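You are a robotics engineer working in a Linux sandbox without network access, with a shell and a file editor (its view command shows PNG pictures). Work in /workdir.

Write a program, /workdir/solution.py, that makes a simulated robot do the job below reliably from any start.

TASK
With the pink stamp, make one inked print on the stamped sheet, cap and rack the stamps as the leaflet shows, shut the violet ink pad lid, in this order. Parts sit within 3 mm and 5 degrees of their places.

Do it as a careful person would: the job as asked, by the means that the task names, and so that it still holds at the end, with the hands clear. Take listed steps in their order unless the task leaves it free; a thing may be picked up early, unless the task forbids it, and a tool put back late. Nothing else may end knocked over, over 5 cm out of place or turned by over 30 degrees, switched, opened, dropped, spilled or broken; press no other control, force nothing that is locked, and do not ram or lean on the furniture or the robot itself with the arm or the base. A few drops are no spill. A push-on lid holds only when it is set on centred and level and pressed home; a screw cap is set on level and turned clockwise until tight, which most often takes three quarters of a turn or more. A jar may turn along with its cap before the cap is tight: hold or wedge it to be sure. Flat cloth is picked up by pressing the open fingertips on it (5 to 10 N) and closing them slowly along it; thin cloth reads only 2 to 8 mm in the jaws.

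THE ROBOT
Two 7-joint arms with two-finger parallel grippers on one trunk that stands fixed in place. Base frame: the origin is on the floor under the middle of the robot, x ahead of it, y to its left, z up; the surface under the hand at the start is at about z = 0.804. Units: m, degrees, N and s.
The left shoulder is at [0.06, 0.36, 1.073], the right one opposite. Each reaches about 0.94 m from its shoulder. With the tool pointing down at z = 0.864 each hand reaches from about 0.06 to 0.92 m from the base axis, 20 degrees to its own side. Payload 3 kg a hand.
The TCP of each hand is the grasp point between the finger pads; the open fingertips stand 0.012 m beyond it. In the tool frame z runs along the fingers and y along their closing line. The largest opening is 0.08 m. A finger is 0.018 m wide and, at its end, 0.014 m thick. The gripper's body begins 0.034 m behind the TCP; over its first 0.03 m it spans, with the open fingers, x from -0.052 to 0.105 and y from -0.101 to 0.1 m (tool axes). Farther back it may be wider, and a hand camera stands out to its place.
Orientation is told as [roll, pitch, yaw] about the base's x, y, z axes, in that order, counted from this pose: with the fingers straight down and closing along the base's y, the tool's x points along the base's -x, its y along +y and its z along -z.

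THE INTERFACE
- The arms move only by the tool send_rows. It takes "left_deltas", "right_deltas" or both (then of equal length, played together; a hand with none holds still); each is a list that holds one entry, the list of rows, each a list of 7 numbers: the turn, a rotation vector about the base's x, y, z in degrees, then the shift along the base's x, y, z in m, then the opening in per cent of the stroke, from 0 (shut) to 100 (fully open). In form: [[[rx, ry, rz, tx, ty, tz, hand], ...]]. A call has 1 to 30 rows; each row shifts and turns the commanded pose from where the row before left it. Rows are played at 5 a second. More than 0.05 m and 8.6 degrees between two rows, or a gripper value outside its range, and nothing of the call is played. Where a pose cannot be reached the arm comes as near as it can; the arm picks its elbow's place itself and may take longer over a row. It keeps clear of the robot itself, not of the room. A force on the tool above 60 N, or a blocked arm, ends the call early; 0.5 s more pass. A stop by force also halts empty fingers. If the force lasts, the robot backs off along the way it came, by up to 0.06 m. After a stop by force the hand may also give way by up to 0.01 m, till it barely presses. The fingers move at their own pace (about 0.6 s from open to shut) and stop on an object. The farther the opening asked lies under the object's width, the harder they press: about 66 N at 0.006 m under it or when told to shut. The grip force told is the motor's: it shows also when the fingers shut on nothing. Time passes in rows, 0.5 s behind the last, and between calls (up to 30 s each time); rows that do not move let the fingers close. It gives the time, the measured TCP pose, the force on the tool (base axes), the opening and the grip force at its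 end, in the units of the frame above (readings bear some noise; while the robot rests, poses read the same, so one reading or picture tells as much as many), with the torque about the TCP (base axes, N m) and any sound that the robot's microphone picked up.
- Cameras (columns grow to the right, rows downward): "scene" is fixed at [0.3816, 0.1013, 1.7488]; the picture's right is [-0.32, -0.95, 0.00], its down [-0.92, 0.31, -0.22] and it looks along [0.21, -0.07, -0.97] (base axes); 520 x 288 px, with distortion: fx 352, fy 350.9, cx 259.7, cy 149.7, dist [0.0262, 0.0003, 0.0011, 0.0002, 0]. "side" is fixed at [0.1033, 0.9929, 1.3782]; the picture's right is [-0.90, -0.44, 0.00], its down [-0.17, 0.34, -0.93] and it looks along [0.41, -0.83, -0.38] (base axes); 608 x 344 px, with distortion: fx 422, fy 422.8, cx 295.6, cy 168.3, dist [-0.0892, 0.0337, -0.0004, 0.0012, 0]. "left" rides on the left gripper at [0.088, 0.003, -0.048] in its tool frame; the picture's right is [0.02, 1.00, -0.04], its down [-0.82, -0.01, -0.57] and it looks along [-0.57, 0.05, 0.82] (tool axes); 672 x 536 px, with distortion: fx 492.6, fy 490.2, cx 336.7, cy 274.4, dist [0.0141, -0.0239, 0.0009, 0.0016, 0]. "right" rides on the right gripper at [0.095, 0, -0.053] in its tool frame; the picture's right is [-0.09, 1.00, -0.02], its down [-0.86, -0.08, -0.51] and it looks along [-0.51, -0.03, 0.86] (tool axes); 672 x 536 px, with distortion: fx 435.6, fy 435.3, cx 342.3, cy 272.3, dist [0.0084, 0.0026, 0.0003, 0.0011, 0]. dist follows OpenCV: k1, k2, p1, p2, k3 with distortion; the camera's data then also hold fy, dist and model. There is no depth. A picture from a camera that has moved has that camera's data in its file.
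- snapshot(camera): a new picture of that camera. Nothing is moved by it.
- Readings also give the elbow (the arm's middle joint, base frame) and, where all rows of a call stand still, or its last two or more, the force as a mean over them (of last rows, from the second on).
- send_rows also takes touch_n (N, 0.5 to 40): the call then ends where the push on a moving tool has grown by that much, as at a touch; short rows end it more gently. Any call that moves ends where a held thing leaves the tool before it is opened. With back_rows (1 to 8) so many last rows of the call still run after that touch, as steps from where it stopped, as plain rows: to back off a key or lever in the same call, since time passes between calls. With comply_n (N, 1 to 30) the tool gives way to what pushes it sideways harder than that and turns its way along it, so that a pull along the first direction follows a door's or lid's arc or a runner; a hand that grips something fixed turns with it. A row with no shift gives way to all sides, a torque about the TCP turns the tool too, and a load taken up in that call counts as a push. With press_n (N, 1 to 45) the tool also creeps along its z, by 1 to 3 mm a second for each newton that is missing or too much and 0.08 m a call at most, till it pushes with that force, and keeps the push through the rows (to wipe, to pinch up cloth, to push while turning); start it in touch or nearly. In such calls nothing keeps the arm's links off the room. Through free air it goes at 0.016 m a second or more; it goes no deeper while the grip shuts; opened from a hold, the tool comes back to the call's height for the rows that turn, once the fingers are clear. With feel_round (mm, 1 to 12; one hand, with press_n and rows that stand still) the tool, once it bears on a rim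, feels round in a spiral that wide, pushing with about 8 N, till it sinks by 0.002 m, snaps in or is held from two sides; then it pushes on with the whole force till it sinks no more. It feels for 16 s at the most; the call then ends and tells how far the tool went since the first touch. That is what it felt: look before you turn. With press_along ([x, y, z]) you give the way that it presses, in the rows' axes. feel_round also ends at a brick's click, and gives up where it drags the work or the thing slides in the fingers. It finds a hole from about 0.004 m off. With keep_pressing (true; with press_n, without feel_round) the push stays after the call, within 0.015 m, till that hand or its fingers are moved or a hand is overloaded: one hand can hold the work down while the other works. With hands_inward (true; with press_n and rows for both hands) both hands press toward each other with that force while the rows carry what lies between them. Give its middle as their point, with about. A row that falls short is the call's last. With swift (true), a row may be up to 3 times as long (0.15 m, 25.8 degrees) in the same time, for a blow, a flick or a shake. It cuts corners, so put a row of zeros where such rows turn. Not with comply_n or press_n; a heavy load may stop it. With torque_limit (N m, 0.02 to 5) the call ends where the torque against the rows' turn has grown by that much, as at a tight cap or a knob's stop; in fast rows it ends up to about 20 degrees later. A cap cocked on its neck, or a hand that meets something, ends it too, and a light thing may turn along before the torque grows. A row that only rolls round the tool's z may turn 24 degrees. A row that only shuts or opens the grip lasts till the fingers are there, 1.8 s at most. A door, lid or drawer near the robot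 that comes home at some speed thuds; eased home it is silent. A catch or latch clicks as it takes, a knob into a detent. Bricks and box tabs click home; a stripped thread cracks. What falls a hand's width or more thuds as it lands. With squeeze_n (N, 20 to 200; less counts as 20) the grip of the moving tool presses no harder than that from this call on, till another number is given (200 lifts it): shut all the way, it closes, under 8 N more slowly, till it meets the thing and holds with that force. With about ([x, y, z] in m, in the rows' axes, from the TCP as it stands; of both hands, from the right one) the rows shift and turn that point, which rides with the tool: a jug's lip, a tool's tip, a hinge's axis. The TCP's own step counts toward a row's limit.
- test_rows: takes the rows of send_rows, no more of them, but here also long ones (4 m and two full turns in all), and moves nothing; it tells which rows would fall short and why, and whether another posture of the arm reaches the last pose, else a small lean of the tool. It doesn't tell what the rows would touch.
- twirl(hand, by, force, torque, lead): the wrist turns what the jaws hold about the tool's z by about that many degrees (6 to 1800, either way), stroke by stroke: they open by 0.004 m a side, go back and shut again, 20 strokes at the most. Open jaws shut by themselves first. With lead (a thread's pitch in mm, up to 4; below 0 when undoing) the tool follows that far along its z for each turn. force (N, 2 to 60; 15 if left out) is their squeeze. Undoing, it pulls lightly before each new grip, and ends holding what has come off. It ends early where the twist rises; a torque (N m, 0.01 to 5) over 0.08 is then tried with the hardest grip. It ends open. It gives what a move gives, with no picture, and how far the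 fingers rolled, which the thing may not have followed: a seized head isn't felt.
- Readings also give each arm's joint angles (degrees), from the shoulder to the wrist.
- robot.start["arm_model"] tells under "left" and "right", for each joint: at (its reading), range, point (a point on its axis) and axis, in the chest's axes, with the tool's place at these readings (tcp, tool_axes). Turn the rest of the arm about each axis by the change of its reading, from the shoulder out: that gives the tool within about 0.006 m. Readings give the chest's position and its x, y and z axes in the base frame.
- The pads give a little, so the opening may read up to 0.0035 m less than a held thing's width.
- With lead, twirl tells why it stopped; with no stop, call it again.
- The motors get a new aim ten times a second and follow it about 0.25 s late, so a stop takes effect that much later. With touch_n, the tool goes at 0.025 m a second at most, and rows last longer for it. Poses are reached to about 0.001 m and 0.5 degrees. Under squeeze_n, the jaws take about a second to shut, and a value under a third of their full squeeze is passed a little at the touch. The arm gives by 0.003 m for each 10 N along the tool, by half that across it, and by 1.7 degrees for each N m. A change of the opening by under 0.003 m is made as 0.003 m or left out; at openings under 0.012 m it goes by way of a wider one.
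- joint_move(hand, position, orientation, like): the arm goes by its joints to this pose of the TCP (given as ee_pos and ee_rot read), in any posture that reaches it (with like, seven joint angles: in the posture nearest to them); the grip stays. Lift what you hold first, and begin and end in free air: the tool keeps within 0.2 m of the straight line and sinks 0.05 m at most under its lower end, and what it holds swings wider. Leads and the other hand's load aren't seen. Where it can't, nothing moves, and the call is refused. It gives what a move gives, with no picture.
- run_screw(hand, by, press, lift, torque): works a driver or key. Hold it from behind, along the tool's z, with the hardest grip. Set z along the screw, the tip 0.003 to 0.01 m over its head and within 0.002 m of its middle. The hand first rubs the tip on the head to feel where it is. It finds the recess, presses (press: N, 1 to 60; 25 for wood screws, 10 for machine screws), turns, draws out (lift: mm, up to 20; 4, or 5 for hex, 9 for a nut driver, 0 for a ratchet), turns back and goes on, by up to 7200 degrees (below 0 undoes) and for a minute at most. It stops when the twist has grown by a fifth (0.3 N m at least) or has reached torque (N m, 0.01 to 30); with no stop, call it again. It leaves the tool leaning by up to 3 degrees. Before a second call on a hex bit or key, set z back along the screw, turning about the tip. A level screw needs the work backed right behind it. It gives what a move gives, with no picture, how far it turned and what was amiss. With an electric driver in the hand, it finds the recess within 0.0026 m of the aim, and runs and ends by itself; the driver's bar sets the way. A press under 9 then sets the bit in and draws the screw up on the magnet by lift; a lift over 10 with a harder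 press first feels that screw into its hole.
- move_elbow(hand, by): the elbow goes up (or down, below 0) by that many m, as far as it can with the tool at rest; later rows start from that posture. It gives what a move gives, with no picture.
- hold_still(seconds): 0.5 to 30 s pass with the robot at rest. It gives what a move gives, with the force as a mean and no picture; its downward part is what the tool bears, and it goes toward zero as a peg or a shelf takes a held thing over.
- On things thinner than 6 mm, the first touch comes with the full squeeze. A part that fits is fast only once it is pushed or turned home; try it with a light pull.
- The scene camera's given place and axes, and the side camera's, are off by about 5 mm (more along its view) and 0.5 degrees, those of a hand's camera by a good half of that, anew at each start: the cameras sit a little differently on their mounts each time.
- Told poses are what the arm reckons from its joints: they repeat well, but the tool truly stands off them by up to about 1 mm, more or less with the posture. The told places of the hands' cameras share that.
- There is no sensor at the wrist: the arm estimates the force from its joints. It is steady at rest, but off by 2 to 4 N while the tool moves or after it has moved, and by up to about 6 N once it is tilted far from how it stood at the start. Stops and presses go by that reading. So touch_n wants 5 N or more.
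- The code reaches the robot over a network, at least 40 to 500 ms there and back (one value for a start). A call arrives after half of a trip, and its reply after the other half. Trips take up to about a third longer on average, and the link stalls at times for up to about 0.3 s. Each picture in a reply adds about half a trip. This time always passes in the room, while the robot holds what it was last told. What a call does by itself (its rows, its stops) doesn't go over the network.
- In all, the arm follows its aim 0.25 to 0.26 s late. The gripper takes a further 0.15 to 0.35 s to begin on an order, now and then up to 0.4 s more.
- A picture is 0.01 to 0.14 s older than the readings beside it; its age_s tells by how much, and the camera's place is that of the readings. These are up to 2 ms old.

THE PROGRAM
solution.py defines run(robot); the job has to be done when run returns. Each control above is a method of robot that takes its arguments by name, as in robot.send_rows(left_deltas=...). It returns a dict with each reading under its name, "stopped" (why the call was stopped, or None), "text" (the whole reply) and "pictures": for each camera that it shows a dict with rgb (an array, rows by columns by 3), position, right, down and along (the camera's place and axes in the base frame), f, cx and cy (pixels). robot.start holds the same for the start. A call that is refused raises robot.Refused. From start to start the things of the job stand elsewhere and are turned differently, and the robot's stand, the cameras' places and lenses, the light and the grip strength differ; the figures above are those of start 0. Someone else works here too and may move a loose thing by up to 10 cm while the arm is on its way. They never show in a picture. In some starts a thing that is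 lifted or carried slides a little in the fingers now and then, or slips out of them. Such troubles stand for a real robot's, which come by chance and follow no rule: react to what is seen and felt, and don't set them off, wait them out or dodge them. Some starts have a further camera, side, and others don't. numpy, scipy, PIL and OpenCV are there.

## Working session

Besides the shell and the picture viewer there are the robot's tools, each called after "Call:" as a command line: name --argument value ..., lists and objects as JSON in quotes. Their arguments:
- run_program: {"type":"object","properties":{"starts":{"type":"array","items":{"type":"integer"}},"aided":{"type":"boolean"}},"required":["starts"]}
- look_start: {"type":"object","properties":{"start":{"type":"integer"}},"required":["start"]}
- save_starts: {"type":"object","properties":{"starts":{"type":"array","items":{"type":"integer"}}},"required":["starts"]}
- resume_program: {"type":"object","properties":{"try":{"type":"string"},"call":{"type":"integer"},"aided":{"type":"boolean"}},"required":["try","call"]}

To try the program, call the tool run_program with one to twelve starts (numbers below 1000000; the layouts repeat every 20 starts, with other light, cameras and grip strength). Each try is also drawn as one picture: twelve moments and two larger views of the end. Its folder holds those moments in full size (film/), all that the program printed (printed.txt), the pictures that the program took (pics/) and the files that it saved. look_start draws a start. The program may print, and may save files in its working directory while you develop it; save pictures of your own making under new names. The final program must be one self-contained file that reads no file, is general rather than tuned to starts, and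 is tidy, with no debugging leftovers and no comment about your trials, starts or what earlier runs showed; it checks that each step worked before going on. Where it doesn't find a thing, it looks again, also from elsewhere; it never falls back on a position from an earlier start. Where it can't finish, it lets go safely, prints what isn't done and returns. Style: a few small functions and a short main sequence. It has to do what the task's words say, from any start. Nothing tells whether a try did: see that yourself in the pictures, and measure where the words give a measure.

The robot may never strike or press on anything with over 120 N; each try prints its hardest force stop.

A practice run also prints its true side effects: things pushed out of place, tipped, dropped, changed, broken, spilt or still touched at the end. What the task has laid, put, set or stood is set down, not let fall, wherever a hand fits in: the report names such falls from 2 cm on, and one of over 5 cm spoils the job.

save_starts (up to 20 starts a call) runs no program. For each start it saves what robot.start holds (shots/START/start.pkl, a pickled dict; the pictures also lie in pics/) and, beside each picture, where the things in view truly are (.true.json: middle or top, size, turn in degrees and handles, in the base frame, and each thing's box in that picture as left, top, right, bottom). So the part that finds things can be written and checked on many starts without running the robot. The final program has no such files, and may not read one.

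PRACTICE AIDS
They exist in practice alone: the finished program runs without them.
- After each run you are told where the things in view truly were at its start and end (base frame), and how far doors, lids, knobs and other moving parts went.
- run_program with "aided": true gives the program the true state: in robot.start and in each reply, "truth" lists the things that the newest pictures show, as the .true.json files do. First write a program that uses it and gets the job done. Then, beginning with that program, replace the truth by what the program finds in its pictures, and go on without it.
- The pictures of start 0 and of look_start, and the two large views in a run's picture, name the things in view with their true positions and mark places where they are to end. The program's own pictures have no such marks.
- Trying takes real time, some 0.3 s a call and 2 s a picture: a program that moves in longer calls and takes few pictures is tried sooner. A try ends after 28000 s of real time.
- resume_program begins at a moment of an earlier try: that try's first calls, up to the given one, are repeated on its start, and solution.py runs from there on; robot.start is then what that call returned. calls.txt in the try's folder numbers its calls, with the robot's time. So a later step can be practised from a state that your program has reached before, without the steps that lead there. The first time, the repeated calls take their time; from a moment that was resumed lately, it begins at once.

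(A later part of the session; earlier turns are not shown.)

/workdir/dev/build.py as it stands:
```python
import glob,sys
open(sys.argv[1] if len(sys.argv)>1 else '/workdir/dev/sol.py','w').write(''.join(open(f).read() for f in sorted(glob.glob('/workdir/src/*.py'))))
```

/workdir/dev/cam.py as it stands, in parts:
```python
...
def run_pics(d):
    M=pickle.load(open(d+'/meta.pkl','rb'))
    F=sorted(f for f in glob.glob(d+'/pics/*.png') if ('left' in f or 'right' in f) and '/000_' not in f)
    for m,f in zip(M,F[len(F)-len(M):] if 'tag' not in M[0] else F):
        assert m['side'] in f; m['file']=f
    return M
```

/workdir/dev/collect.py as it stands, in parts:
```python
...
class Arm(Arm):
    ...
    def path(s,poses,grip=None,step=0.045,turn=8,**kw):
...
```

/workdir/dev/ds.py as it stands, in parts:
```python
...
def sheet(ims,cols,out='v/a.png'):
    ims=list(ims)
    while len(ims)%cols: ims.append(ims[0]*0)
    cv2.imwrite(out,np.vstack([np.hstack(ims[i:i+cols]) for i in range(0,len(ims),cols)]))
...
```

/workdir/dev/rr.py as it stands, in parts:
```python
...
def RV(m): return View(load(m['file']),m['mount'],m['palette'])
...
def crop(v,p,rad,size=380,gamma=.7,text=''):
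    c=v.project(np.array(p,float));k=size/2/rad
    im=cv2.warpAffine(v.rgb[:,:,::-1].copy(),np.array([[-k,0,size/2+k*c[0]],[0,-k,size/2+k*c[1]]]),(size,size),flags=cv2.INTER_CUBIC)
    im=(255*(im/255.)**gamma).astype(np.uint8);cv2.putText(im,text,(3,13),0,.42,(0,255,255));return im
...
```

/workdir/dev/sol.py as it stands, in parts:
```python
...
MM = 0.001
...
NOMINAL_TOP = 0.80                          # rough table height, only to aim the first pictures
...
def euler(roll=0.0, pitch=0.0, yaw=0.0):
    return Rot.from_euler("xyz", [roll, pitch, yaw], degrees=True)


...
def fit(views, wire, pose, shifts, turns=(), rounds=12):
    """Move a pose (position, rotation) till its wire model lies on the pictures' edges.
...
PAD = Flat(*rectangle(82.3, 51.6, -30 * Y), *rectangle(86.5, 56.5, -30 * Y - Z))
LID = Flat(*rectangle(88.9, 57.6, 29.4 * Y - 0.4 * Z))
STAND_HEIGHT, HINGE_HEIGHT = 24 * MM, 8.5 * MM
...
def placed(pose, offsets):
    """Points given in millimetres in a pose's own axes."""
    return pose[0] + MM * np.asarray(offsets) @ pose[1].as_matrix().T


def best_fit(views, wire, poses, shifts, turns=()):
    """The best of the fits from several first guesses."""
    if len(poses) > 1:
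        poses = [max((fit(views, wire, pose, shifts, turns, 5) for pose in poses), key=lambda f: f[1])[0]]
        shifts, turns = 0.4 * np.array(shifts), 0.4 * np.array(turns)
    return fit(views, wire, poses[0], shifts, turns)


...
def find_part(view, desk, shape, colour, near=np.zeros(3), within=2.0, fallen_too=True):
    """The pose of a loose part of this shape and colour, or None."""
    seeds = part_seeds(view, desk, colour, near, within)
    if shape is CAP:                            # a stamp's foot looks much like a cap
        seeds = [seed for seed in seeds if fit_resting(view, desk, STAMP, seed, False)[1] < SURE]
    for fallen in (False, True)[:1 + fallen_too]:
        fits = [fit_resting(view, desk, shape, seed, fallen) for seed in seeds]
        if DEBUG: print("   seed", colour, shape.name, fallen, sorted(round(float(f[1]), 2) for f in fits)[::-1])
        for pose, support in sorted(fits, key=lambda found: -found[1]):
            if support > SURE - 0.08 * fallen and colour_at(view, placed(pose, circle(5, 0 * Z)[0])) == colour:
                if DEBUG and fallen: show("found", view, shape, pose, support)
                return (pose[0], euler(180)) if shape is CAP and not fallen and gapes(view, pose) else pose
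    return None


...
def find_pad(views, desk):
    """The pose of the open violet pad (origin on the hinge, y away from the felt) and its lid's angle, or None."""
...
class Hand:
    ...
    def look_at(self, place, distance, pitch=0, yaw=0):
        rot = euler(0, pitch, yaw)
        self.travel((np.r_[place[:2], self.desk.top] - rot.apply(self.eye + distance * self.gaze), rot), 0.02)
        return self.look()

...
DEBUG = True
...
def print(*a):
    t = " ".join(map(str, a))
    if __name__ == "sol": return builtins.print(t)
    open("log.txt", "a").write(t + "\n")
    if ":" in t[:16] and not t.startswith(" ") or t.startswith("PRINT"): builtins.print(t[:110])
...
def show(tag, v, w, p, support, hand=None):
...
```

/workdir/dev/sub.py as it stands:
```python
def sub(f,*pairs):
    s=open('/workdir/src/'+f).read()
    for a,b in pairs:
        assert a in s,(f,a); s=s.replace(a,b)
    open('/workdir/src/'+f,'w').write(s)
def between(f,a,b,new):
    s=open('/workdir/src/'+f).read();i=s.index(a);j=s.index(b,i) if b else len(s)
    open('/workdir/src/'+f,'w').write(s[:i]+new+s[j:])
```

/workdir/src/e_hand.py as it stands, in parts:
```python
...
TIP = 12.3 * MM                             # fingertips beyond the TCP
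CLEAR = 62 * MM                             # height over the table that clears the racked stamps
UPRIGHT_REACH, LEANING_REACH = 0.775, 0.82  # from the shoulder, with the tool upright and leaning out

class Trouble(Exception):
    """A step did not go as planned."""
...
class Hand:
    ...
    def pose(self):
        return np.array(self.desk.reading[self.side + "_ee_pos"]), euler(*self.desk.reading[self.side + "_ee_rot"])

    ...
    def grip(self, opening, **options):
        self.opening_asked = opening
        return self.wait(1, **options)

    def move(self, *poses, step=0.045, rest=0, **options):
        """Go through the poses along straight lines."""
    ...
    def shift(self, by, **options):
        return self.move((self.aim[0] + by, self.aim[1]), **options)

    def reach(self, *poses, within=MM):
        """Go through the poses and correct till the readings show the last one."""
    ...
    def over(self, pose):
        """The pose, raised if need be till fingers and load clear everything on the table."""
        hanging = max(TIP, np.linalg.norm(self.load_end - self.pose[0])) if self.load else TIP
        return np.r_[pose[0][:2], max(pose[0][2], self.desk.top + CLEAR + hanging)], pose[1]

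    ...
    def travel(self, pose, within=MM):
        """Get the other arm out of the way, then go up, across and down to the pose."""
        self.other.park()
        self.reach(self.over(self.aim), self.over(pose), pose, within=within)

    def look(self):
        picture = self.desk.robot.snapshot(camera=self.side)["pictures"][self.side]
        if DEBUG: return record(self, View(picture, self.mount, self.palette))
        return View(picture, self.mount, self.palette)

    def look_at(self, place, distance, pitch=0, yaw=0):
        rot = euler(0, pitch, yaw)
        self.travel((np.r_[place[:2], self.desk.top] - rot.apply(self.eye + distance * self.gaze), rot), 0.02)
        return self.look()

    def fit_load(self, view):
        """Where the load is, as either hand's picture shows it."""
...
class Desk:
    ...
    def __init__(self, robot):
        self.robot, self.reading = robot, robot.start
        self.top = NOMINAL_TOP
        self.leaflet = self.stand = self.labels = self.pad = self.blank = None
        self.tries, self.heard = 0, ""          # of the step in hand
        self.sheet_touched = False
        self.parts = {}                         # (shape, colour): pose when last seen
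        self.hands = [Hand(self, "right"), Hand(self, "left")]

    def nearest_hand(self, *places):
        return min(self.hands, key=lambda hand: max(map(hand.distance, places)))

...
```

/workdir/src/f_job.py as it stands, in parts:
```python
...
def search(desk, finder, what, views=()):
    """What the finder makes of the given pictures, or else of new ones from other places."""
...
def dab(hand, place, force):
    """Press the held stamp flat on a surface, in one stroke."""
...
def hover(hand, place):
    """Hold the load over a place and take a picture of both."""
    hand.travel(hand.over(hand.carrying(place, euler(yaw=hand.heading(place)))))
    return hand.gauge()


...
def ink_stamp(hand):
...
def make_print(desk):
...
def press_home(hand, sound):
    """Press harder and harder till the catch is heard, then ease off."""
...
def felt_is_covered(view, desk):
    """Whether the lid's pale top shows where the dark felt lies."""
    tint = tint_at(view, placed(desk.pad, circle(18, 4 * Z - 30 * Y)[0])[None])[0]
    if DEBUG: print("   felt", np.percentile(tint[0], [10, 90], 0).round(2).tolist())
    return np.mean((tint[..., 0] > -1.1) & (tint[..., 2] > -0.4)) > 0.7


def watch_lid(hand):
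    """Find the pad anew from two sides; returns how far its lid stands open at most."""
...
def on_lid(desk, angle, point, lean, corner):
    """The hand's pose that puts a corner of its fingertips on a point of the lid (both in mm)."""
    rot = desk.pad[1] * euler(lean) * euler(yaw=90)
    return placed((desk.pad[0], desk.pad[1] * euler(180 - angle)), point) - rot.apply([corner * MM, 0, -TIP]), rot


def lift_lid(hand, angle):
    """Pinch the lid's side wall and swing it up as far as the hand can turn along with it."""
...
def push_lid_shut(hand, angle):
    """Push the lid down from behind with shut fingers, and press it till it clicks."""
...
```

```bash
cd /workdir && sed -n 421,900p src/f_job.py
```

```text
    def find_mouth(view):
        track_stand(desk, view)
        return hole_for(desk, colour)

    part, hole = (CAPPED, colour), hole_for(desk, colour)
    hand = desk.holder(part)
    if not hand and is_racked(desk.nearest_hand(hole), colour):
        return
    if hand and (hand.distance(hole) - UPRIGHT_REACH) / 0.0032 > 4 + np.degrees(hand.hold[1].apply(Z)[0]):
        put_down(hand)
    hand = desk.holder(part) or desk.nearest_hand(hole)
    fetch(hand, part, hole)
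    lower_into(hand, hole, find_mouth)
    hand.release()
    if not is_racked(hand, colour):
        raise Trouble(f"the {colour} stamp does not stand in its hole")


# ---------------------------------------------------------------- the lid

def felt_is_covered(view, desk):
    """Whether the lid's pale top shows where the dark felt lies."""
    tint = tint_at(view, placed(desk.pad, circle(18, 4 * Z - 30 * Y)[0])[None])[0]
    if DEBUG: print("   felt", np.percentile(tint[0], [10, 90], 0).round(2).tolist())
    return np.mean((tint[..., 0] > -1.1) & (tint[..., 2] > -0.4)) > 0.7


def watch_lid(hand):
    """Find the pad anew from two sides; returns how far its lid stands open at most."""
    desk = hand.desk
    yaw = (desk.pad[1] * euler(yaw=90)).as_euler("xyz", degrees=True)[2]
    views = [hand.look_at(desk.pad[0], 0.23, -5, 0.6 * yaw + turn) for turn in (-30, 30)]
    if found := find_pad(views, desk):
        (hinge, rot), angle = found
        lid, support = fit(views, LID, (hinge, rot * euler(180 - angle)), np.diag([2, 2, 0.3]) * MM,
                           [Z, rot.apply(4 * X)])
        if DEBUG: show("lid %s" % angle, views[0], LID, lid, support), show("lid", views[1], LID, lid, support)
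        if support > 0.5:
            yaw, _, raised = lid[1].as_euler("ZYX", degrees=True)
            desk.pad = lid[0], euler(yaw=yaw)
            return 180 - raised
    if all(felt_is_covered(view, desk) for view in views):
        return 45
    desk.pad = search(desk, find_pad, "the violet pad")[0]
    raise Trouble("the pad was not where it had been")


def on_lid(desk, angle, point, lean, corner):
    """The hand's pose that puts a corner of its fingertips on a point of the lid (both in mm)."""
    rot = desk.pad[1] * euler(lean) * euler(yaw=90)
    return placed((desk.pad[0], desk.pad[1] * euler(180 - angle)), point) - rot.apply([corner * MM, 0, -TIP]), rot


def lift_lid(hand, angle):
    """Pinch the lid's side wall and swing it up as far as the hand can turn along with it."""
    offset = min(192 - angle, 66)               # from the lid's turn to the hand's lean
    last = 180 - offset - (26 if offset < 45 else 36)
    depth = 3 + 4 * np.sin(np.radians(2 * offset))

    def pinching(angle, height=-depth):
        return on_lid(hand.desk, angle, [43.7, 45, height], 180 - angle - offset, 8)

    hand.opening_asked = 0.016
    hand.travel(pinching(angle, 9))
    hand.move(pinching(angle), step=2.5 * MM, touch_n=8)
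    hand.grip(0, squeeze_n=30)
    hand.move(*map(pinching, np.linspace(angle, last, 14)), touch_n=15)
    hand.grip(0.016)
    hand.move(pinching(last, 9), step=0.006)


def push_lid_shut(hand, angle):
    """Push the lid down from behind with shut fingers, and press it till it clicks."""
    def pushing(angle, height=-5.5):
        return on_lid(hand.desk, angle, [0, 42 + angle / 20, height], 0, -7)

    hand.opening_asked = 0
    hand.travel(pushing(angle, -14))
    hand.move(*map(pushing, np.linspace(angle, 12, 16)), touch_n=20)
    hand.shift(-0.02 * Z, step=1.5 * MM, touch_n=8)
    if DEBUG: print("   lid touch", (hand.pose[0][2] - TIP - hand.desk.top).round(4))
    press_home(hand, "click")
    hand.shift(0.04 * Z, step=0.01)


def shut_lid(desk):
    hand = desk.nearest_hand(desk.pad[0])
    for _ in range(6):
        if "click" in desk.heard and felt_is_covered(hand.look_at(desk.pad[0], 0.2), desk):
            return
        angle = watch_lid(hand)
        if DEBUG: print("lid", round(angle, 1), desk.pad[0].round(4))
        (lift_lid if angle > 100 else push_lid_shut)(hand, angle)
    raise Trouble("the lid does not shut")


# ---------------------------------------------------------------- the job

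def get_ready(desk):
    """Bring both hands to rest, pointing down and clear of the things on the table."""
    for hand in sorted(desk.hands, key=lambda hand: bool(hand.load)):
        if desk.tries:
            hand.wait(4)
            hand.aim = hand.pose
        turn_down(hand)
        hand.move(hand.over(hand.aim), step=0.015)


def attempt(desk, step, *arguments):
    """Do a step, starting it afresh when something goes wrong. Returns whether it got done."""
    desk.heard = ""
    for desk.tries in range(10):
        try:
            get_ready(desk)
            step(desk, *arguments)
            return True
        except (Trouble, desk.robot.Refused) as trouble:
            print(f"{step.__name__}: {trouble}")
    return False


def clear_hands(desk):
    for hand in desk.hands:
        if hand.load:
            put_down(hand)
    for hand in desk.hands:
        hand.park()


def run(robot):
    desk = Desk(robot)
    steps = [(survey,), (make_print,)]
    steps += [(step, colour) for colour in COLOURS for step in (cap_stamp, rack_stamp)]
    steps += [(shut_lid,)] + [(rack_stamp, colour) for colour in COLOURS]      # a last look at the stand
    while steps and attempt(desk, *steps[0]):
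        steps.pop(0)
    attempt(desk, clear_hands)
    for step, *arguments in steps:
        print("not done:", step.__name__, *arguments)
```

```bash
cd /workdir && ls runs | tail -20 && cat dev/rr.py dev/cam.py && ls runs/012_start2* && tail -40 runs/012_start2/log.txt
```

```text
008_start14
009_start1
009_start10
009_start12
009_start18
009_start19
009_start2
009_start3
009_start4
009_start5
009_start6
010_start0
010_start1
011_start0
012_start0
012_start2
012_start3
012_start4
013_start2
014_start2
import sys,glob,time;sys.path[:0]=['/workdir/dev']
from ds import *
def RV(m): return View(load(m['file']),m['mount'],m['palette'])
def RD(m):
    k=D()
    for a in ('top','leaflet','stand','pad','labels'): setattr(k,a,m[a])
    return k
def crop(v,p,rad,size=380,gamma=.7,text=''):
    c=v.project(np.array(p,float));k=size/2/rad
    im=cv2.warpAffine(v.rgb[:,:,::-1].copy(),np.array([[-k,0,size/2+k*c[0]],[0,-k,size/2+k*c[1]]]),(size,size),flags=cv2.INTER_CUBIC)
    im=(255*(im/255.)**gamma).astype(np.uint8);cv2.putText(im,text,(3,13),0,.42,(0,255,255));return im
if __name__=='__main__':
    ims=[]
    for a in sys.argv[2:]:
        if not a.isdigit(): M=run_pics(glob.glob('/workdir/runs/'+a)[0]);continue
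        im=cv2.imread(M[int(a)]['file'])[::-1,::-1];im=(255*(im/255.)**.7).astype(np.uint8)
        im=cv2.resize(im,None,fx=float(sys.argv[1]),fy=float(sys.argv[1]),interpolation=cv2.INTER_AREA);cv2.putText(im,a,(3,13),0,.5,(0,255,255));ims.append(im)
    h=max(i.shape[0] for i in ims);w=max(i.shape[1] for i in ims)
    sheet([np.pad(i,((0,h-i.shape[0]),(0,w-i.shape[1]),(0,0))) for i in ims],min(len(ims),max(1,1500//w)))
import numpy as np, cv2, json
def load(f):
    p=json.load(open(f.replace('.png','.json')))
    for k in ('position','right','down','along','dist'): p[k]=np.array(p[k],float)
    p['rgb']=cv2.imread(f)[:,:,::-1].copy(); return p
def proj(p,X):
    d=np.asarray(X)-p['position']; z=d@p['along']; x=d@p['right']/z; y=d@p['down']/z
    k1,k2,p1,p2,k3=p['dist']; r=x*x+y*y; s=1+r*(k1+r*(k2+r*k3))
    return np.stack([p['cx']+p['f']*(x*s+2*p1*x*y+p2*(r+2*x*x)),p['cy']+p['fy']*(y*s+p1*(r+2*y*y)+2*p2*x*y)],-1)
def rect(p,o,u,v,ur,vr,res):
    U,V=np.meshgrid(np.arange(*ur,res),np.arange(*vr,res))
    m=proj(p,np.array(o)+U[...,None]*np.array(u)+V[...,None]*np.array(v)).astype(np.float32)
    return cv2.remap(p['rgb'],m[...,0],m[...,1],cv2.INTER_CUBIC)
import glob,pickle
def run_pics(d):
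    M=pickle.load(open(d+'/meta.pkl','rb'))
    F=sorted(f for f in glob.glob(d+'/pics/*.png') if ('left' in f or 'right' in f) and '/000_' not in f)
    for m,f in zip(M,F[len(F)-len(M):] if 'tag' not in M[0] else F):
        assert m['side'] in f; m['file']=f
    return M
calls.txt
film
film.png
fits.jpg
log.txt
meta.pkl
pics
printed.txt
solution.py
   seed cream capped stamp False [0.29, 0.26, 0.13, 0.07, 0.05]
   seed cream capped stamp True [0.27, 0.25, 0.2, 0.2, 0.15]
rack_stamp: cannot find the cream capped stamp where it was
      look 119 right t 1079.2
      stand 119 [0.7622 0.0346 0.8305] s 0.55 
      racked [-0.   0.3 -0.1] 2.0 119 [ 0.7875 -0.0076  0.8392] s 0.39 
      look 120 right t 1082.6
   seed cream capped stamp False [0.14]
   seed cream capped stamp True [0.29]
      look 121 left t 1090.0
   seed cream capped stamp False [0.22, 0.18, 0.17]
   seed cream capped stamp True [0.43, 0.43, 0.29]
      look 122 right t 1099.3
   seed cream capped stamp False [0.23, 0.13, 0.11, 0.1]
   seed cream capped stamp True [0.27, 0.26, 0.23, 0.22]
      look 123 left t 1109.1
   seed cream capped stamp False [0.66, 0.56, 0.21, 0.17, 0.15, 0.13]
      look 124 right t 1117.1
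   seed cream capped stamp False [0.22, 0.21, 0.07, 0.06, 0.04, 0.03]
   seed cream capped stamp True [0.36, 0.26, 0.22, 0.19, 0.17, 0.13]
rack_stamp: cannot find the cream capped stamp where it was
      look 125 right t 1128.5
      stand 125 [0.7622 0.0344 0.8307] s 0.55 
      racked [-0.7  0.2  0. ] 0.2 125 [ 0.7868 -0.008   0.8395] s 0.38 
      look 126 right t 1131.9
   seed cream capped stamp False [0.17, 0.14]
   seed cream capped stamp True [0.31, 0.24]
      look 127 left t 1140.0
   seed cream capped stamp False [0.19, 0.19, 0.18]
   seed cream capped stamp True [0.44, 0.43, 0.28]
      look 128 right t 1149.0
   seed cream capped stamp False [0.2, 0.14, 0.12, 0.11, 0.1]
   seed cream capped stamp True [0.31, 0.29, 0.28, 0.24, 0.24]
      look 129 left t 1159.5
   seed cream capped stamp False [0.57, 0.2, 0.14, 0.13]
      look 130 right t 1167.4
   seed cream capped stamp False [0.29, 0.25, 0.13, 0.05, 0.05]
   seed cream capped stamp True [0.25, 0.23, 0.21, 0.21, 0.13]
rack_stamp: cannot find the cream capped stamp where it was
not done: rack_stamp cream
```

View /workdir/start0/pics/000_right.png

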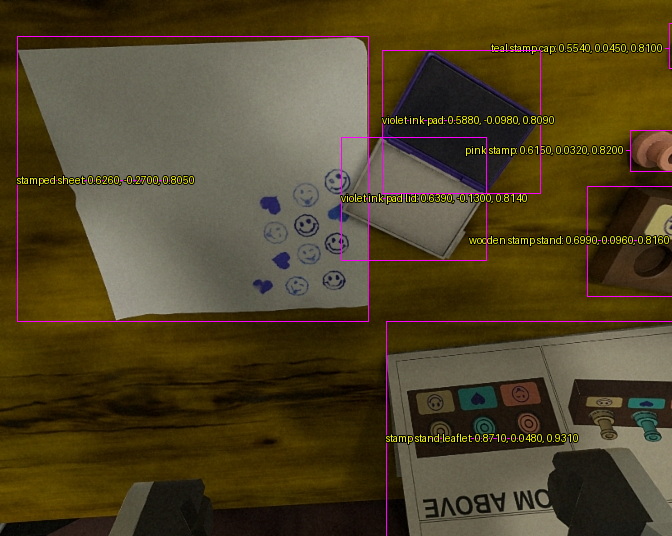

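```bash
cd /workdir && for r in 012_start0 012_start2 012_start3 012_start4; do echo == $r; grep -n "^lid\|lid touch\|heard.*click\|shut_lid" runs/$r/log.txt | cut -c1-200; done; cat /tmp/c.py; cat runs/014_start2/log.txt | cut -c1-220 | tail -60
```

```text
== 012_start0
267:lid 178.9 [ 0.6135 -0.1145  0.8135]
274:lid 156.5 [ 0.6136 -0.115   0.8139]
281:lid 131.7 [ 0.6135 -0.1153  0.8134]
288:lid 93.9 [ 0.6128 -0.1152  0.8134]
290:   lid touch 0.0163
291:      t 573.0 right [0.5882, -0.0949, 0.8285] 0.0009 [-6.7, -0.9, 42.4] ['heard: click']
== 012_start2
211:lid 163.1 [ 0.7334 -0.1218  0.8152]
218:lid 136.9 [ 0.7343 -0.1223  0.8156]
225:lid 98.8 [ 0.7339 -0.1238  0.816 ]
226:   lid touch 0.0052
233:lid 147.1 [ 0.6849 -0.1981  0.8142]
240:lid 124.3 [ 0.6824 -0.2034  0.8156]
247:lid 86.6 [ 0.6828 -0.2048  0.8158]
249:   lid touch 0.0102
250:shut_lid: the lid does not shut
257:lid 55.7 [ 0.687  -0.1879  0.8157]
258:      t 655.2 right [0.6699, -0.2155, 0.8308] 0.0 [-0.1, -0.2, 2.1] ['heard: click', 'stopped in row 14 (right hand): the force on the tool changed by as much as was asked; the']
259:   lid touch 0.0129
== 012_start3
253:lid 161.2 [ 0.608  -0.2178  0.8009]
260:lid 133.5 [ 0.6069 -0.2175  0.8019]
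267:lid 95.4 [ 0.6074 -0.2192  0.8014]
268:      t 524.0 right [0.578, -0.2023, 0.8179] 0.0 [0.4, 1.4, 2.9] ['heard: click', 'stopped in row 11 (right hand): the force on the tool changed by as much as was asked; the']
269:   lid touch 0.0123
== 012_start4
323:lid 159.2 [ 0.6679 -0.0542  0.8076]
331:lid 128.1 [ 0.6674 -0.0538  0.8075]
338:lid 91.8 [ 0.6656 -0.0524  0.8074]
339:      t 731.6 right [0.6318, -0.0542, 0.8246] 0.0 [-0.4, -0.4, 0.5] ['heard: click', 'stopped in row 10 (right hand): the force on the tool changed by as much as was asked; the']
340:   lid touch 0.013
desk.pad = np.array([0.7339,-0.1238,0.816]), desk.pad[1]
left.reach((np.array([0.60,0.13,desk.top+0.10]), euler(0,-20,-60)), within=0.02)
def pushing(angle, height=-5.5):
    return on_lid(desk, angle, [0, 42 + angle / 20, height], 0, -7)
hand=right
hand.opening_asked = 0
p=pushing(98.8,-14)
left.look()
hand.reach(hand.over(hand.aim), hand.over(p)); left.look()
hand.reach(p); left.look()
for a,b in ((98.8,75),(75,50),(50,12)):
    hand.move(*map(pushing, np.linspace(a, b, 6)), touch_n=20); left.look()
      look 0 left t 543.3
      look 1 left t 546.1
      look 2 left t 548.0
      look 3 left t 550.6
      look 4 left t 553.1
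      look 5 left t 555.8
```

```bash
cd /workdir && python dev/rr.py 0.7 012_start2 55 56 57 58
```

```text
(no output)
```

View /workdir/v/a.png

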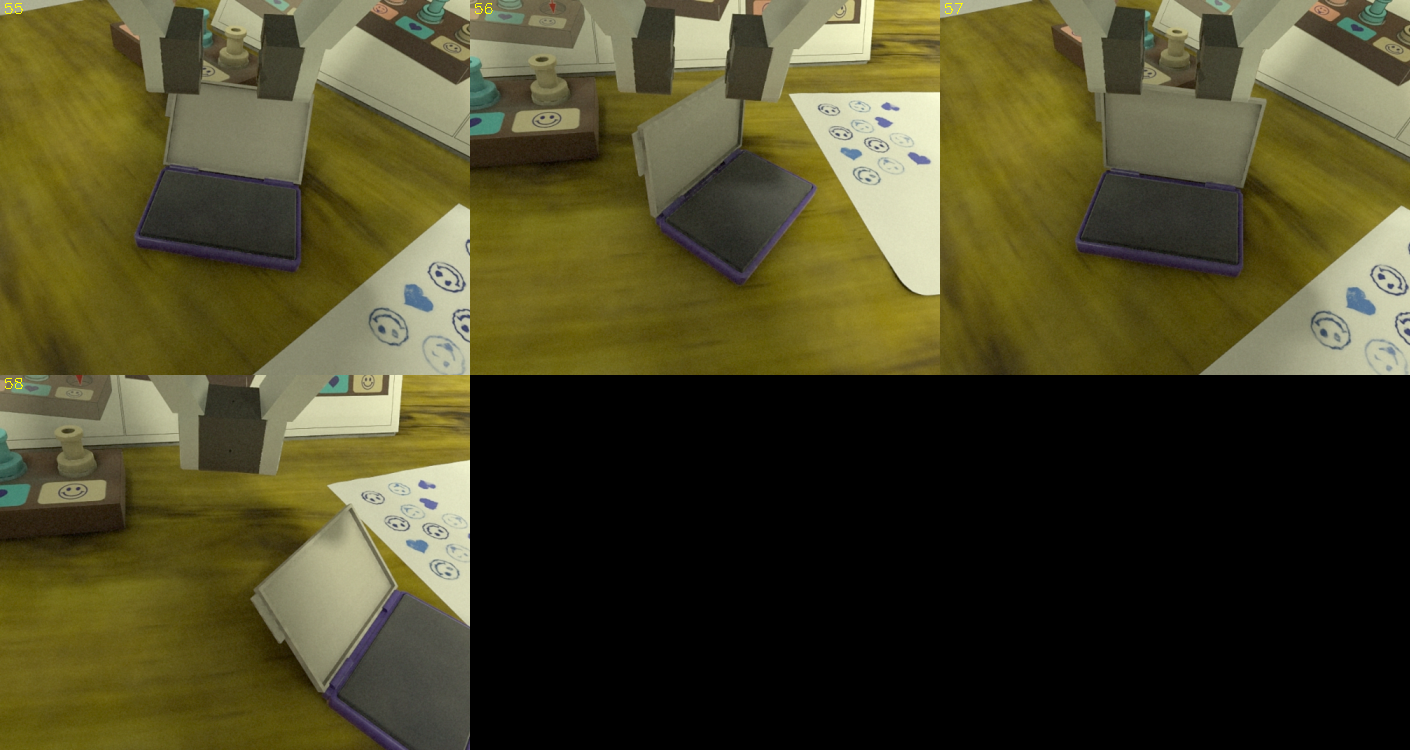

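```bash
cd /workdir && cat > /tmp/e.py <<'EOF'
import sys; sys.path[:0]=['dev']
from sub import *
between('src/f_job.py','def push_lid_shut(hand, angle):','# ---------------------------------------------------------------- the job','''def lower_lid(hand, angle, radius):
    """Bear on the lid with shut fingertips, which also pins the pad, and lead it down till it clicks."""
    def bearing(angle, radius=radius):
        return on_lid(hand.desk, angle, [0, radius, -4], 0, -2.5)

    hand.opening_asked = 0
    hand.travel(bearing(angle, radius + 12))
    hand.move(*map(bearing, np.linspace(angle, 12, 24)), step=3.5 * MM, touch_n=22)
    if DEBUG: print("   arc end", (hand.pose[0][2] - TIP - hand.desk.top).round(4), hand.force)
    hand.shift(-0.015 * Z, step=1.5 * MM, touch_n=8)
    if DEBUG: print("   lid touch", (hand.pose[0][2] - TIP - hand.desk.top).round(4))
    if 2.5 * MM < hand.pose[0][2] - TIP - hand.desk.pad[0][2] < 15 * MM:
        press_home(hand, "click")
    hand.shift(0.04 * Z, step=0.01)


def shut_lid(desk):
    hand = desk.nearest_hand(desk.pad[0])
    desk.headroom = 82 * MM                     # clears the raised lid
    for _ in range(6):
        angle = watch_lid(hand)
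        if DEBUG: print("lid", angle, desk.pad[0].round(4))
        if angle is None and "click" in desk.heard:
            return
        if angle is None:
            lower_lid(hand, 75, 45)
        elif angle < 100:
            lower_lid(hand, angle, 55.5)
        else:
            lift_lid(hand, angle)
    raise Trouble("the lid does not shut")


''')
sub('src/f_job.py',('returns how far its lid stands open at most."""','returns how far its lid stands open, or None if it covers the felt."""'),
 ('        return 45\n','        return None\n'))
sub('src/e_hand.py',('CLEAR = 62 * MM                             # height over the table that clears the racked stamps\n',''),
 ('self.desk.top + CLEAR + hanging','self.desk.top + self.desk.headroom + hanging'),
 ('        self.top = NOMINAL_TOP\n','        self.top, self.headroom = NOMINAL_TOP, 62 * MM      # the latter clears the racked stamps\n'),
 ('distance * self.gaze), rot), 0.02)\n','distance * self.gaze), rot), 0.02)\n        if not self.load and self.opening < 0.07:\n            self.grip(0.08)\n'))
EOF
python /tmp/e.py && cat dev/sub.py && cat > /tmp/c.py <<'EOF'
desk.pad = np.array([0.7339,-0.1238,0.816]), desk.pad[1]
desk.headroom = 0.082
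left.reach((np.array([0.60,0.13,desk.top+0.10]), euler(0,-20,-60)), within=0.02)
def bearing(angle, radius=55.5):
    return on_lid(desk, angle, [0, radius, -4], 0, -2.5)
hand=right
hand.opening_asked = 0
p=bearing(98.8,67.5)
hand.reach(hand.over(hand.aim), hand.over(p), p); left.look()
for a,b in ((98.8,98.7),(98.7,80),(80,60),(60,35),(35,12)):
    hand.move(*map(bearing, np.linspace(a, b, 6)), step=3.5*MM, touch_n=22); left.look(); print("F:", b, hand.force, hand.pose[0][2]-TIP-desk.top)
hand.shift(-0.015 * Z, step=1.5 * MM, touch_n=8)
print("touch:", (hand.pose[0][2] - TIP - hand.desk.top).round(4), desk.heard)
press_home(hand, "click"); left.look()
print("touch:", (hand.pose[0][2] - TIP - hand.desk.top).round(4), desk.heard)
hand.shift(0.04 * Z, step=0.01)
print("watch:", watch_lid(hand))
EOF
python dev/resume.py 012_start2 57 /tmp/c.py
```

```text
call 281 538.2 s snapshot
Traceback (most recent call last):
  File "/tmp/e.py", line 3, in <module>
    between('src/f_job.py','def push_lid_shut(hand, angle):','# ---------------------------------------------------------------- the job','''def lower_lid(hand, angle, radius):
    ~~~~~~~^^^^^^^^^^^^^^^^^^^^^^^^^^^^^^^^^^^^^^^^^^^^^^^^^^^^^^^^^^^^^^^^^^^^^^^^^^^^^^^^^^^^^^^^^^^^^^^^^^^^^^^^^^^^^^^^^^^^^^^^^^^^^^^^^^^^^^^^^^^^^^^^^^^^^^^^^^^^^^^^^^^^^
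  File "/workdir/dev/sub.py", line 7, in between
    s=open('/workdir/src/'+f).read();i=s.index(a);j=s.index(b,i) if b else len(s)
      ~~~~^^^^^^^^^^^^^^^^^^^
FileNotFoundError: [Errno 2] No such file or directory: '/workdir/src/src/f_job.py'
```

Call:
resume_program --try "runs/012_start2" --call 281

```text
start 2: the program ran to its end; ended at 556 s after 15 calls; force stops 0; side effects: ink pad was pushed out of place; the hand isn't clear of ink pad lid; picture: runs/015_start2/film.png
truly, at the start (base frame, m): pink stamp middle [0.699, -0.044, 0.822], turned -55.0 degrees; stamped sheet middle [0.795, -0.317, 0.806], its own corners [[0.675, -0.237, 0.808], [0.721, -0.445, 0.806], [0.92, -0.398, 0.809], [0.869, -0.19, 0.806]], 100% lying open; wooden stamp stand middle [0.762, 0.035, 0.818], turned -73.0 degrees; teal stamp middle [0.676, 0.09, 0.822], turned 100.0 degrees; cream stamp middle [0.683, 0.013, 0.822], turned 103.0 degrees; pink stamp cap middle [0.624, 0.044, 0.811], turned -75.0 degrees; teal stamp cap middle [0.64, -0.034, 0.811], turned -70.0 degrees; cream stamp cap middle [0.608, 0.108, 0.811], turned -82.0 degrees; violet ink pad lid middle [0.749, -0.096, 0.821], turned to 162.7 degrees (shut 0.0, open 178.0); violet ink pad middle [0.718, -0.146, 0.811], turned -32.0 degrees; blank white sheet middle [0.605, 0.329, 0.806], its own corners [[0.503, 0.406, 0.809], [0.567, 0.207, 0.809], [0.708, 0.252, 0.806], [0.643, 0.452, 0.806]], 100% lying open; red ink pad lid middle [0.754, 0.375, 0.818], turned to -0.0 degrees (shut 0.0, open 178.0); red ink pad middle [0.755, 0.374, 0.811], turned -31.0 degrees; sponge middle [0.88, 0.334, 0.822]; stamp stand leaflet middle [0.976, -0.051, 0.938], turned -72.0 degrees; yellow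 slip middle [0.522, 0.545, 0.806], its own corners [[0.456, 0.607, 0.809], [0.484, 0.462, 0.806], [0.587, 0.482, 0.809], [0.559, 0.628, 0.806]], 100% lying open
truly, at the end (base frame, m): pink stamp middle [0.76, 0.085, 0.84], turned -31.0 degrees; stamped sheet middle [0.797, -0.334, 0.806], its own corners [[0.663, -0.279, 0.808], [0.748, -0.473, 0.806], [0.935, -0.389, 0.809], [0.844, -0.195, 0.806]], 100% lying open; wooden stamp stand middle [0.762, 0.035, 0.818], turned -73.0 degrees; teal stamp middle [0.774, 0.038, 0.84], turned 97.0 degrees; cream stamp middle [0.788, -0.007, 0.84], turned 101.0 degrees; pink stamp cap middle [0.76, 0.085, 0.826], turned -10.0 degrees; teal stamp cap middle [0.774, 0.038, 0.826], turned 160.0 degrees; cream stamp cap middle [0.788, -0.007, 0.826], turned -6.0 degrees; violet ink pad lid middle [0.701, -0.172, 0.839], turned to 119.5 degrees (shut 0.0, open 178.0); violet ink pad middle [0.676, -0.212, 0.811], turned -33.0 degrees; blank white sheet middle [0.605, 0.329, 0.806], its own corners [[0.503, 0.406, 0.809], [0.567, 0.207, 0.809], [0.708, 0.252, 0.806], [0.643, 0.452, 0.806]], 100% lying open; stamp stand leaflet middle [0.976, -0.051, 0.938], turned -72.0 degrees; red ink pad lid middle [0.754, 0.375, 0.818], turned to -0.0 degrees (shut 0.0, open 178.0); red ink pad middle [0.755, 0.374, 0.811], turned -31.0 degrees; sponge middle [0.88, 0.334, 0.822]; yellow slip middle [0.522, 0.545, 0.806], its own corners [[0.456, 0.607, 0.809], [0.484, 0.462, 0.806], [0.587, 0.482, 0.809], [0.559, 0.628, 0.806]], 100% lying open
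truly, parts that move: violet ink pad lid turns from 0 (shut) to 178 (open) degrees: 162.7 at the start, 95.8 to 162.7 on the way, 119.5 at the end; red ink pad lid turns from 0 (shut) to 178 (open) degrees: -0 at the start, -0 to -0 on the way, -0 at the end
```

```bash
cd /workdir && sed -i "s#'src/#'#g" /tmp/e.py && python /tmp/e.py && cat > /tmp/c.py <<'EOF'
desk.pad = np.array([0.7339,-0.1238,0.816]), desk.pad[1]
desk.headroom = 0.082
left.reach((np.array([0.60,0.13,desk.top+0.10]), euler(0,-20,-60)), within=0.02)
def bearing(angle, radius=55.5):
    return on_lid(desk, angle, [0, radius, -4], 0, -2.5)
hand=right
hand.opening_asked = 0
p=bearing(98.8,67.5)
hand.reach(hand.over(hand.aim), hand.over(p), p); left.look()
for a,b in ((98.8,98.7),(98.7,80),(80,60),(60,35),(35,12)):
    hand.move(*map(bearing, np.linspace(a, b, 6)), step=3.5*MM, touch_n=22); left.look(); print("F:", b, hand.force, hand.pose[0][2]-TIP-desk.top)
hand.shift(-0.015 * Z, step=1.5 * MM, touch_n=8)
print("touch:", (hand.pose[0][2] - TIP - hand.desk.top).round(4), desk.heard)
press_home(hand, "click"); left.look()
print("touch:", (hand.pose[0][2] - TIP - hand.desk.top).round(4), desk.heard)
hand.shift(0.04 * Z, step=0.01)
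print("watch:", watch_lid(hand))
EOF
python dev/resume.py 012_start2 57 /tmp/c.py; tail -20 solution.py | cut -c1-150
```

```text
call 281 538.2 s snapshot

        h.opening_asked = min(0.08, h.opening)
    right, left = desk.hands
    desk.pad = np.array([0.7339,-0.1238,0.816]), desk.pad[1]
    desk.headroom = 0.082
    left.reach((np.array([0.60,0.13,desk.top+0.10]), euler(0,-20,-60)), within=0.02)
    def bearing(angle, radius=55.5):
        return on_lid(desk, angle, [0, radius, -4], 0, -2.5)
    hand=right
    hand.opening_asked = 0
    p=bearing(98.8,67.5)
    hand.reach(hand.over(hand.aim), hand.over(p), p); left.look()
    for a,b in ((98.8,98.7),(98.7,80),(80,60),(60,35),(35,12)):
        hand.move(*map(bearing, np.linspace(a, b, 6)), step=3.5*MM, touch_n=22); left.look(); print("F:", b, hand.force, hand.pose[0][2]-TIP-desk.top)
    hand.shift(-0.015 * Z, step=1.5 * MM, touch_n=8)
    print("touch:", (hand.pose[0][2] - TIP - hand.desk.top).round(4), desk.heard)
    press_home(hand, "click"); left.look()
    print("touch:", (hand.pose[0][2] - TIP - hand.desk.top).round(4), desk.heard)
    hand.shift(0.04 * Z, step=0.01)
    print("watch:", watch_lid(hand))
```

Call:
resume_program --try "runs/012_start2" --call 281

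```text
start 2: the program ran to its end; ended at 590 s after 30 calls; force stops 0; side effects: none; picture: runs/016_start2/film.png
truly, at the start (base frame, m): pink stamp middle [0.699, -0.044, 0.822], turned -55.0 degrees; stamped sheet middle [0.795, -0.317, 0.806], its own corners [[0.675, -0.237, 0.808], [0.721, -0.445, 0.806], [0.92, -0.398, 0.809], [0.869, -0.19, 0.806]], 100% lying open; wooden stamp stand middle [0.762, 0.035, 0.818], turned -73.0 degrees; teal stamp middle [0.676, 0.09, 0.822], turned 100.0 degrees; cream stamp middle [0.683, 0.013, 0.822], turned 103.0 degrees; pink stamp cap middle [0.624, 0.044, 0.811], turned -75.0 degrees; teal stamp cap middle [0.64, -0.034, 0.811], turned -70.0 degrees; cream stamp cap middle [0.608, 0.108, 0.811], turned -82.0 degrees; violet ink pad lid middle [0.749, -0.096, 0.821], turned to 162.7 degrees (shut 0.0, open 178.0); violet ink pad middle [0.718, -0.146, 0.811], turned -32.0 degrees; blank white sheet middle [0.605, 0.329, 0.806], its own corners [[0.503, 0.406, 0.809], [0.567, 0.207, 0.809], [0.708, 0.252, 0.806], [0.643, 0.452, 0.806]], 100% lying open; red ink pad lid middle [0.754, 0.375, 0.818], turned to -0.0 degrees (shut 0.0, open 178.0); red ink pad middle [0.755, 0.374, 0.811], turned -31.0 degrees; sponge middle [0.88, 0.334, 0.822]; stamp stand leaflet middle [0.976, -0.051, 0.938], turned -72.0 degrees; yellow slip middle [0.522, 0.545, 0.806], its own corners [[0.456, 0.607, 0.809], [0.484, 0.462, 0.806], [0.587, 0.482, 0.809], [0.559, 0.628, 0.806]], 100% lying open
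truly, at the end (base frame, m): pink stamp middle [0.76, 0.085, 0.84], turned -31.0 degrees; stamped sheet middle [0.795, -0.317, 0.806], its own corners [[0.675, -0.237, 0.808], [0.721, -0.445, 0.806], [0.92, -0.398, 0.809], [0.869, -0.19, 0.806]], 100% lying open; wooden stamp stand middle [0.762, 0.035, 0.818], turned -73.0 degrees; teal stamp middle [0.774, 0.038, 0.84], turned 97.0 degrees; cream stamp middle [0.788, -0.007, 0.84], turned 101.0 degrees; pink stamp cap middle [0.76, 0.085, 0.826], turned -10.0 degrees; teal stamp cap middle [0.774, 0.038, 0.826], turned 160.0 degrees; cream stamp cap middle [0.788, -0.007, 0.826], turned -6.0 degrees; violet ink pad lid middle [0.729, -0.129, 0.834], turned to 34.9 degrees (shut 0.0, open 178.0); violet ink pad middle [0.726, -0.135, 0.811], turned -33.0 degrees; blank white sheet middle [0.605, 0.329, 0.806], its own corners [[0.503, 0.406, 0.809], [0.567, 0.207, 0.809], [0.708, 0.252, 0.806], [0.643, 0.452, 0.806]], 100% lying open; yellow slip middle [0.522, 0.545, 0.806], its own corners [[0.456, 0.607, 0.809], [0.484, 0.462, 0.806], [0.587, 0.482, 0.809], [0.559, 0.628, 0.806]], 100% lying open; stamp stand leaflet middle [0.976, -0.051, 0.938], turned -72.0 degrees; red ink pad lid middle [0.754, 0.375, 0.818], turned to -0.0 degrees (shut 0.0, open 178.0); red ink pad middle [0.755, 0.374, 0.811], turned -31.0 degrees; desk lamp middle [0.725, 0.62, 1.034], turned -75.0 degrees
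truly, parts that move: violet ink pad lid turns from 0 (shut) to 178 (open) degrees: 162.7 at the start, 34.9 to 162.7 on the way, 34.9 at the end; red ink pad lid turns from 0 (shut) to 178 (open) degrees: -0 at the start, -0 to -0 on the way, -0 at the end
F: 98.7 [-0.5  0.1  6. ] 0.06640000000000001
F: 80 [-1.  -0.8  3.3] 0.06659999999999999
F: 60 [-1.  -0.1  0.8] 0.0595
F: 35 [-1.3  0.2 -0.5] 0.045399999999999996
F: 12 [0.1 0.1 0.9] 0.025600000000000067
touch: 0.0095 
touch: 0.0091 
watch: 35.96691934206888
```

```bash
cd /workdir && cat runs/016_start2/log.txt | cut -c1-200; python - <<'EOF'
import sys;sys.path[:0]=['dev']
from rr import *
M=run_pics('runs/016_start2')
sheet([crop(RV(m),[0.725,-0.135,0.835],110 if m['side']=='left' else 170,300,text=str(i)) for i,m in enumerate(M)],5)
EOF
```

```text
      look 0 left t 545.7
      look 1 left t 548.9
F: 98.7 [-0.5  0.1  6. ] 0.06640000000000001
      look 2 left t 552.3
F: 80 [-1.  -0.8  3.3] 0.06659999999999999
      look 3 left t 555.8
F: 60 [-1.  -0.1  0.8] 0.0595
      look 4 left t 559.3
F: 35 [-1.3  0.2 -0.5] 0.045399999999999996
      look 5 left t 562.8
F: 12 [0.1 0.1 0.9] 0.025600000000000067
touch: 0.0095 
      look 6 left t 576.1
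touch: 0.0091 
      look 7 right t 586.0
      look 8 right t 589.7
   pad 0.13 0.04636909440159798 0.10105776786804199
   pad 0.14 0.010606626980006695 0.013435021974146366
   pad 0.5 0.0028284539002925158 0.0
   lid [(np.int64(53), np.float64(0.16266538130057695)), (np.int64(39), np.float64(0.23665110285107993))]
      lid 39 7 [ 0.7416 -0.1119  0.8145] s 0.61 
      lid 8 [ 0.7416 -0.1119  0.8145] s 0.61 
watch: 35.96691934206888
```

View /workdir/v/a.png

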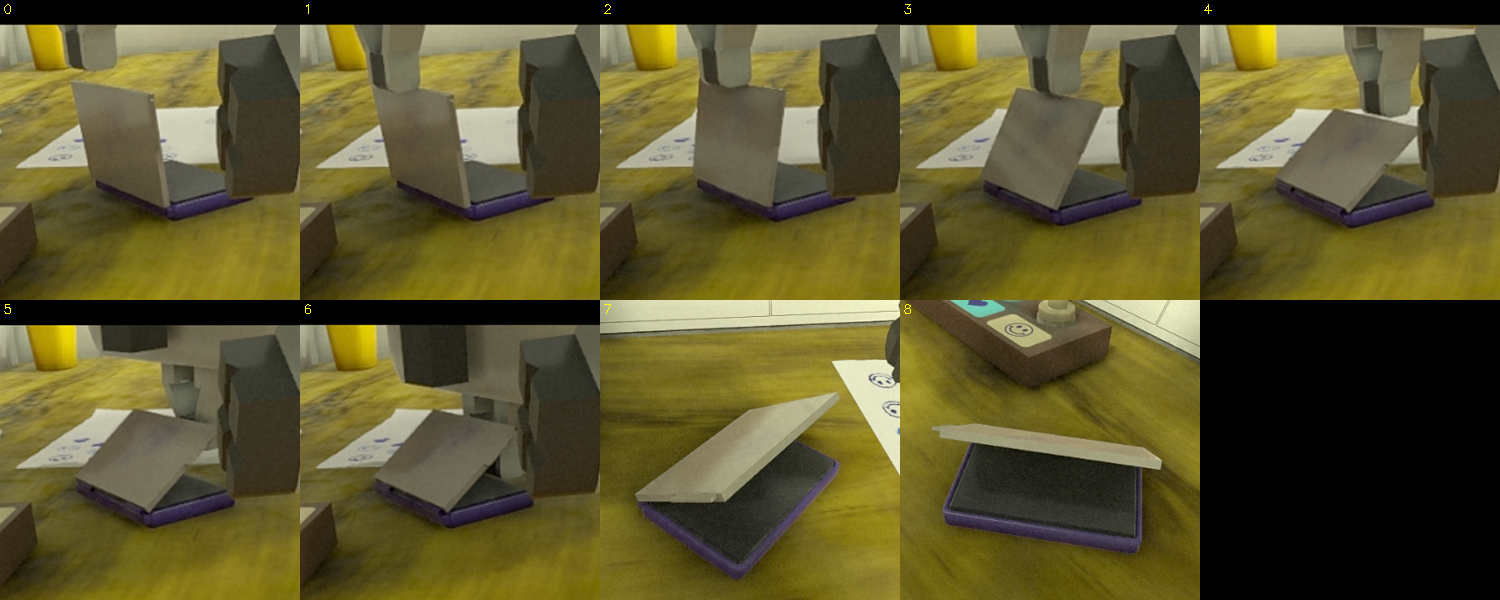

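```bash
cd /workdir && cat > /tmp/e.py <<'EOF'
import sys; sys.path[:0]=['dev']
from sub import *
between('f_job.py','def watch_lid(hand):','def on_lid(','''def track_lid(views, pad, angles):
    """Fit the lid near a pose of the pad. Returns the pad's pose and the lid's angle, or None."""
    guesses = [(pad[0], pad[1] * euler(180 - angle)) for angle in angles]
    lid, support = best_fit(views, LID, guesses, pad[1].apply(np.diag([3, 7, 0.3]) * MM), [2 * Z, pad[1].apply(4 * X)])
    if DEBUG: show("lid", views[0], LID, lid, support), show("lid", views[1], LID, lid, support)
    yaw, _, raised = (lid[1] * euler(-90)).as_euler("ZYX", degrees=True)
    return ((lid[0], euler(yaw=yaw)), 90 - raised) if support > 0.5 else None


def watch_lid(hand):
    """Find the pad anew from two sides; returns how far its lid stands open."""
    desk = hand.desk
    yaw = (desk.pad[1] * euler(yaw=90)).as_euler("xyz", degrees=True)[2]
    views = [hand.look_at(desk.pad[0], 0.23, -5, 0.6 * yaw + turn) for turn in (-30, 30)]
    if all(felt_is_covered(view, desk) for view in views):
        found = track_lid(views, desk.pad, (0, 10, 20)) or (desk.pad, 10)
    else:
        seen = find_pad(views, desk)
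        found = seen and track_lid(views, seen[0], [seen[1]]) or track_lid(views, desk.pad, range(25, 100, 10))
    if not found:
        desk.pad = search(desk, find_pad, "the violet pad")[0]
        raise Trouble("the pad was not where it had been")
    desk.pad, angle = found
    return angle


''')
between('f_job.py','def lower_lid(','# ---------------------------------------------------------------- the job','''def lower_lid(hand, angle):
    """Bear on the lid's edge with shut fingertips, which also pins the pad, and lead it down till it clicks."""
    def bearing(angle):
        return on_lid(hand.desk, angle, [0, np.interp(angle, [25, 75], [45, 56]), -4], 0, -2.5)

    angle = max(angle, 45)
    hand.opening_asked = 0
    hand.travel((bearing(angle)[0] + 0.015 * Z, bearing(angle)[1]))
    hand.move(*map(bearing, np.linspace(angle, 12, 22)), step=4 * MM, touch_n=22)
    if DEBUG: print("   arc end", (hand.pose[0][2] - TIP - hand.desk.top).round(4), hand.force)
    hand.shift(-0.015 * Z, step=1.5 * MM, touch_n=8)
    if DEBUG: print("   lid touch", (hand.pose[0][2] - TIP - hand.desk.top).round(4))
    if 2.5 * MM < hand.pose[0][2] - TIP - hand.desk.top - HINGE_HEIGHT < 15 * MM:
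        press_home(hand, "click")
    hand.shift(0.04 * Z, step=0.01)


def shut_lid(desk):
    hand = desk.nearest_hand(desk.pad[0])
    desk.headroom = 82 * MM                     # clears the raised lid
    for _ in range(8):
        angle = watch_lid(hand)
        if DEBUG: print("lid:", round(angle, 1), desk.pad[0].round(4))
        if angle < 15 and "click" in desk.heard:
            return
        (lift_lid if angle > 100 else lower_lid)(hand, angle)
    raise Trouble("the lid does not shut")


''')
between('f_job.py','def ink_stamp(hand):','def make_print(','''def ink_stamp(hand):
    desk = hand.desk
    view = hover(hand, placed(desk.pad, -30 * Y))
    pad, support = fit([view], PAD, desk.pad, np.diag([2, 2, 0.5]) * MM, [2 * Z])
    if DEBUG: show("pad", view, PAD, pad, support)
    if support < 0.35:
        desk.pad = search(desk, find_pad, "the violet pad")[0]
        raise Trouble("the pad was not where it had been")
    dab(hand, placed(pad, -30 * Y + Z), 12)


''')
EOF
python /tmp/e.py && cat > /tmp/c.py <<'EOF'
shut_lid(desk)
EOF
python dev/resume.py 012_start2 57 /tmp/c.py; grep -h "   pad " runs/012*/log.txt | cut -c1-12 | tr '\n' ' '
```

```text
call 281 538.2 s snapshot

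   pad 0.6 0    pad 0.67     pad 0.64     pad 0.64     pad 0.61     pad 0.58     pad 0.72     pad 0.63     pad 0.6 0    pad 0.63     pad 0.63     pad 0.6 0    pad 0.65     pad 0.63     pad 0.59     pad 0.54     pad 0.61     pad 0.61     pad 0.62     pad 0.61     pad 0.6 0    pad 0.66     pad 0.65     pad 0.65     pad 0.66  
```

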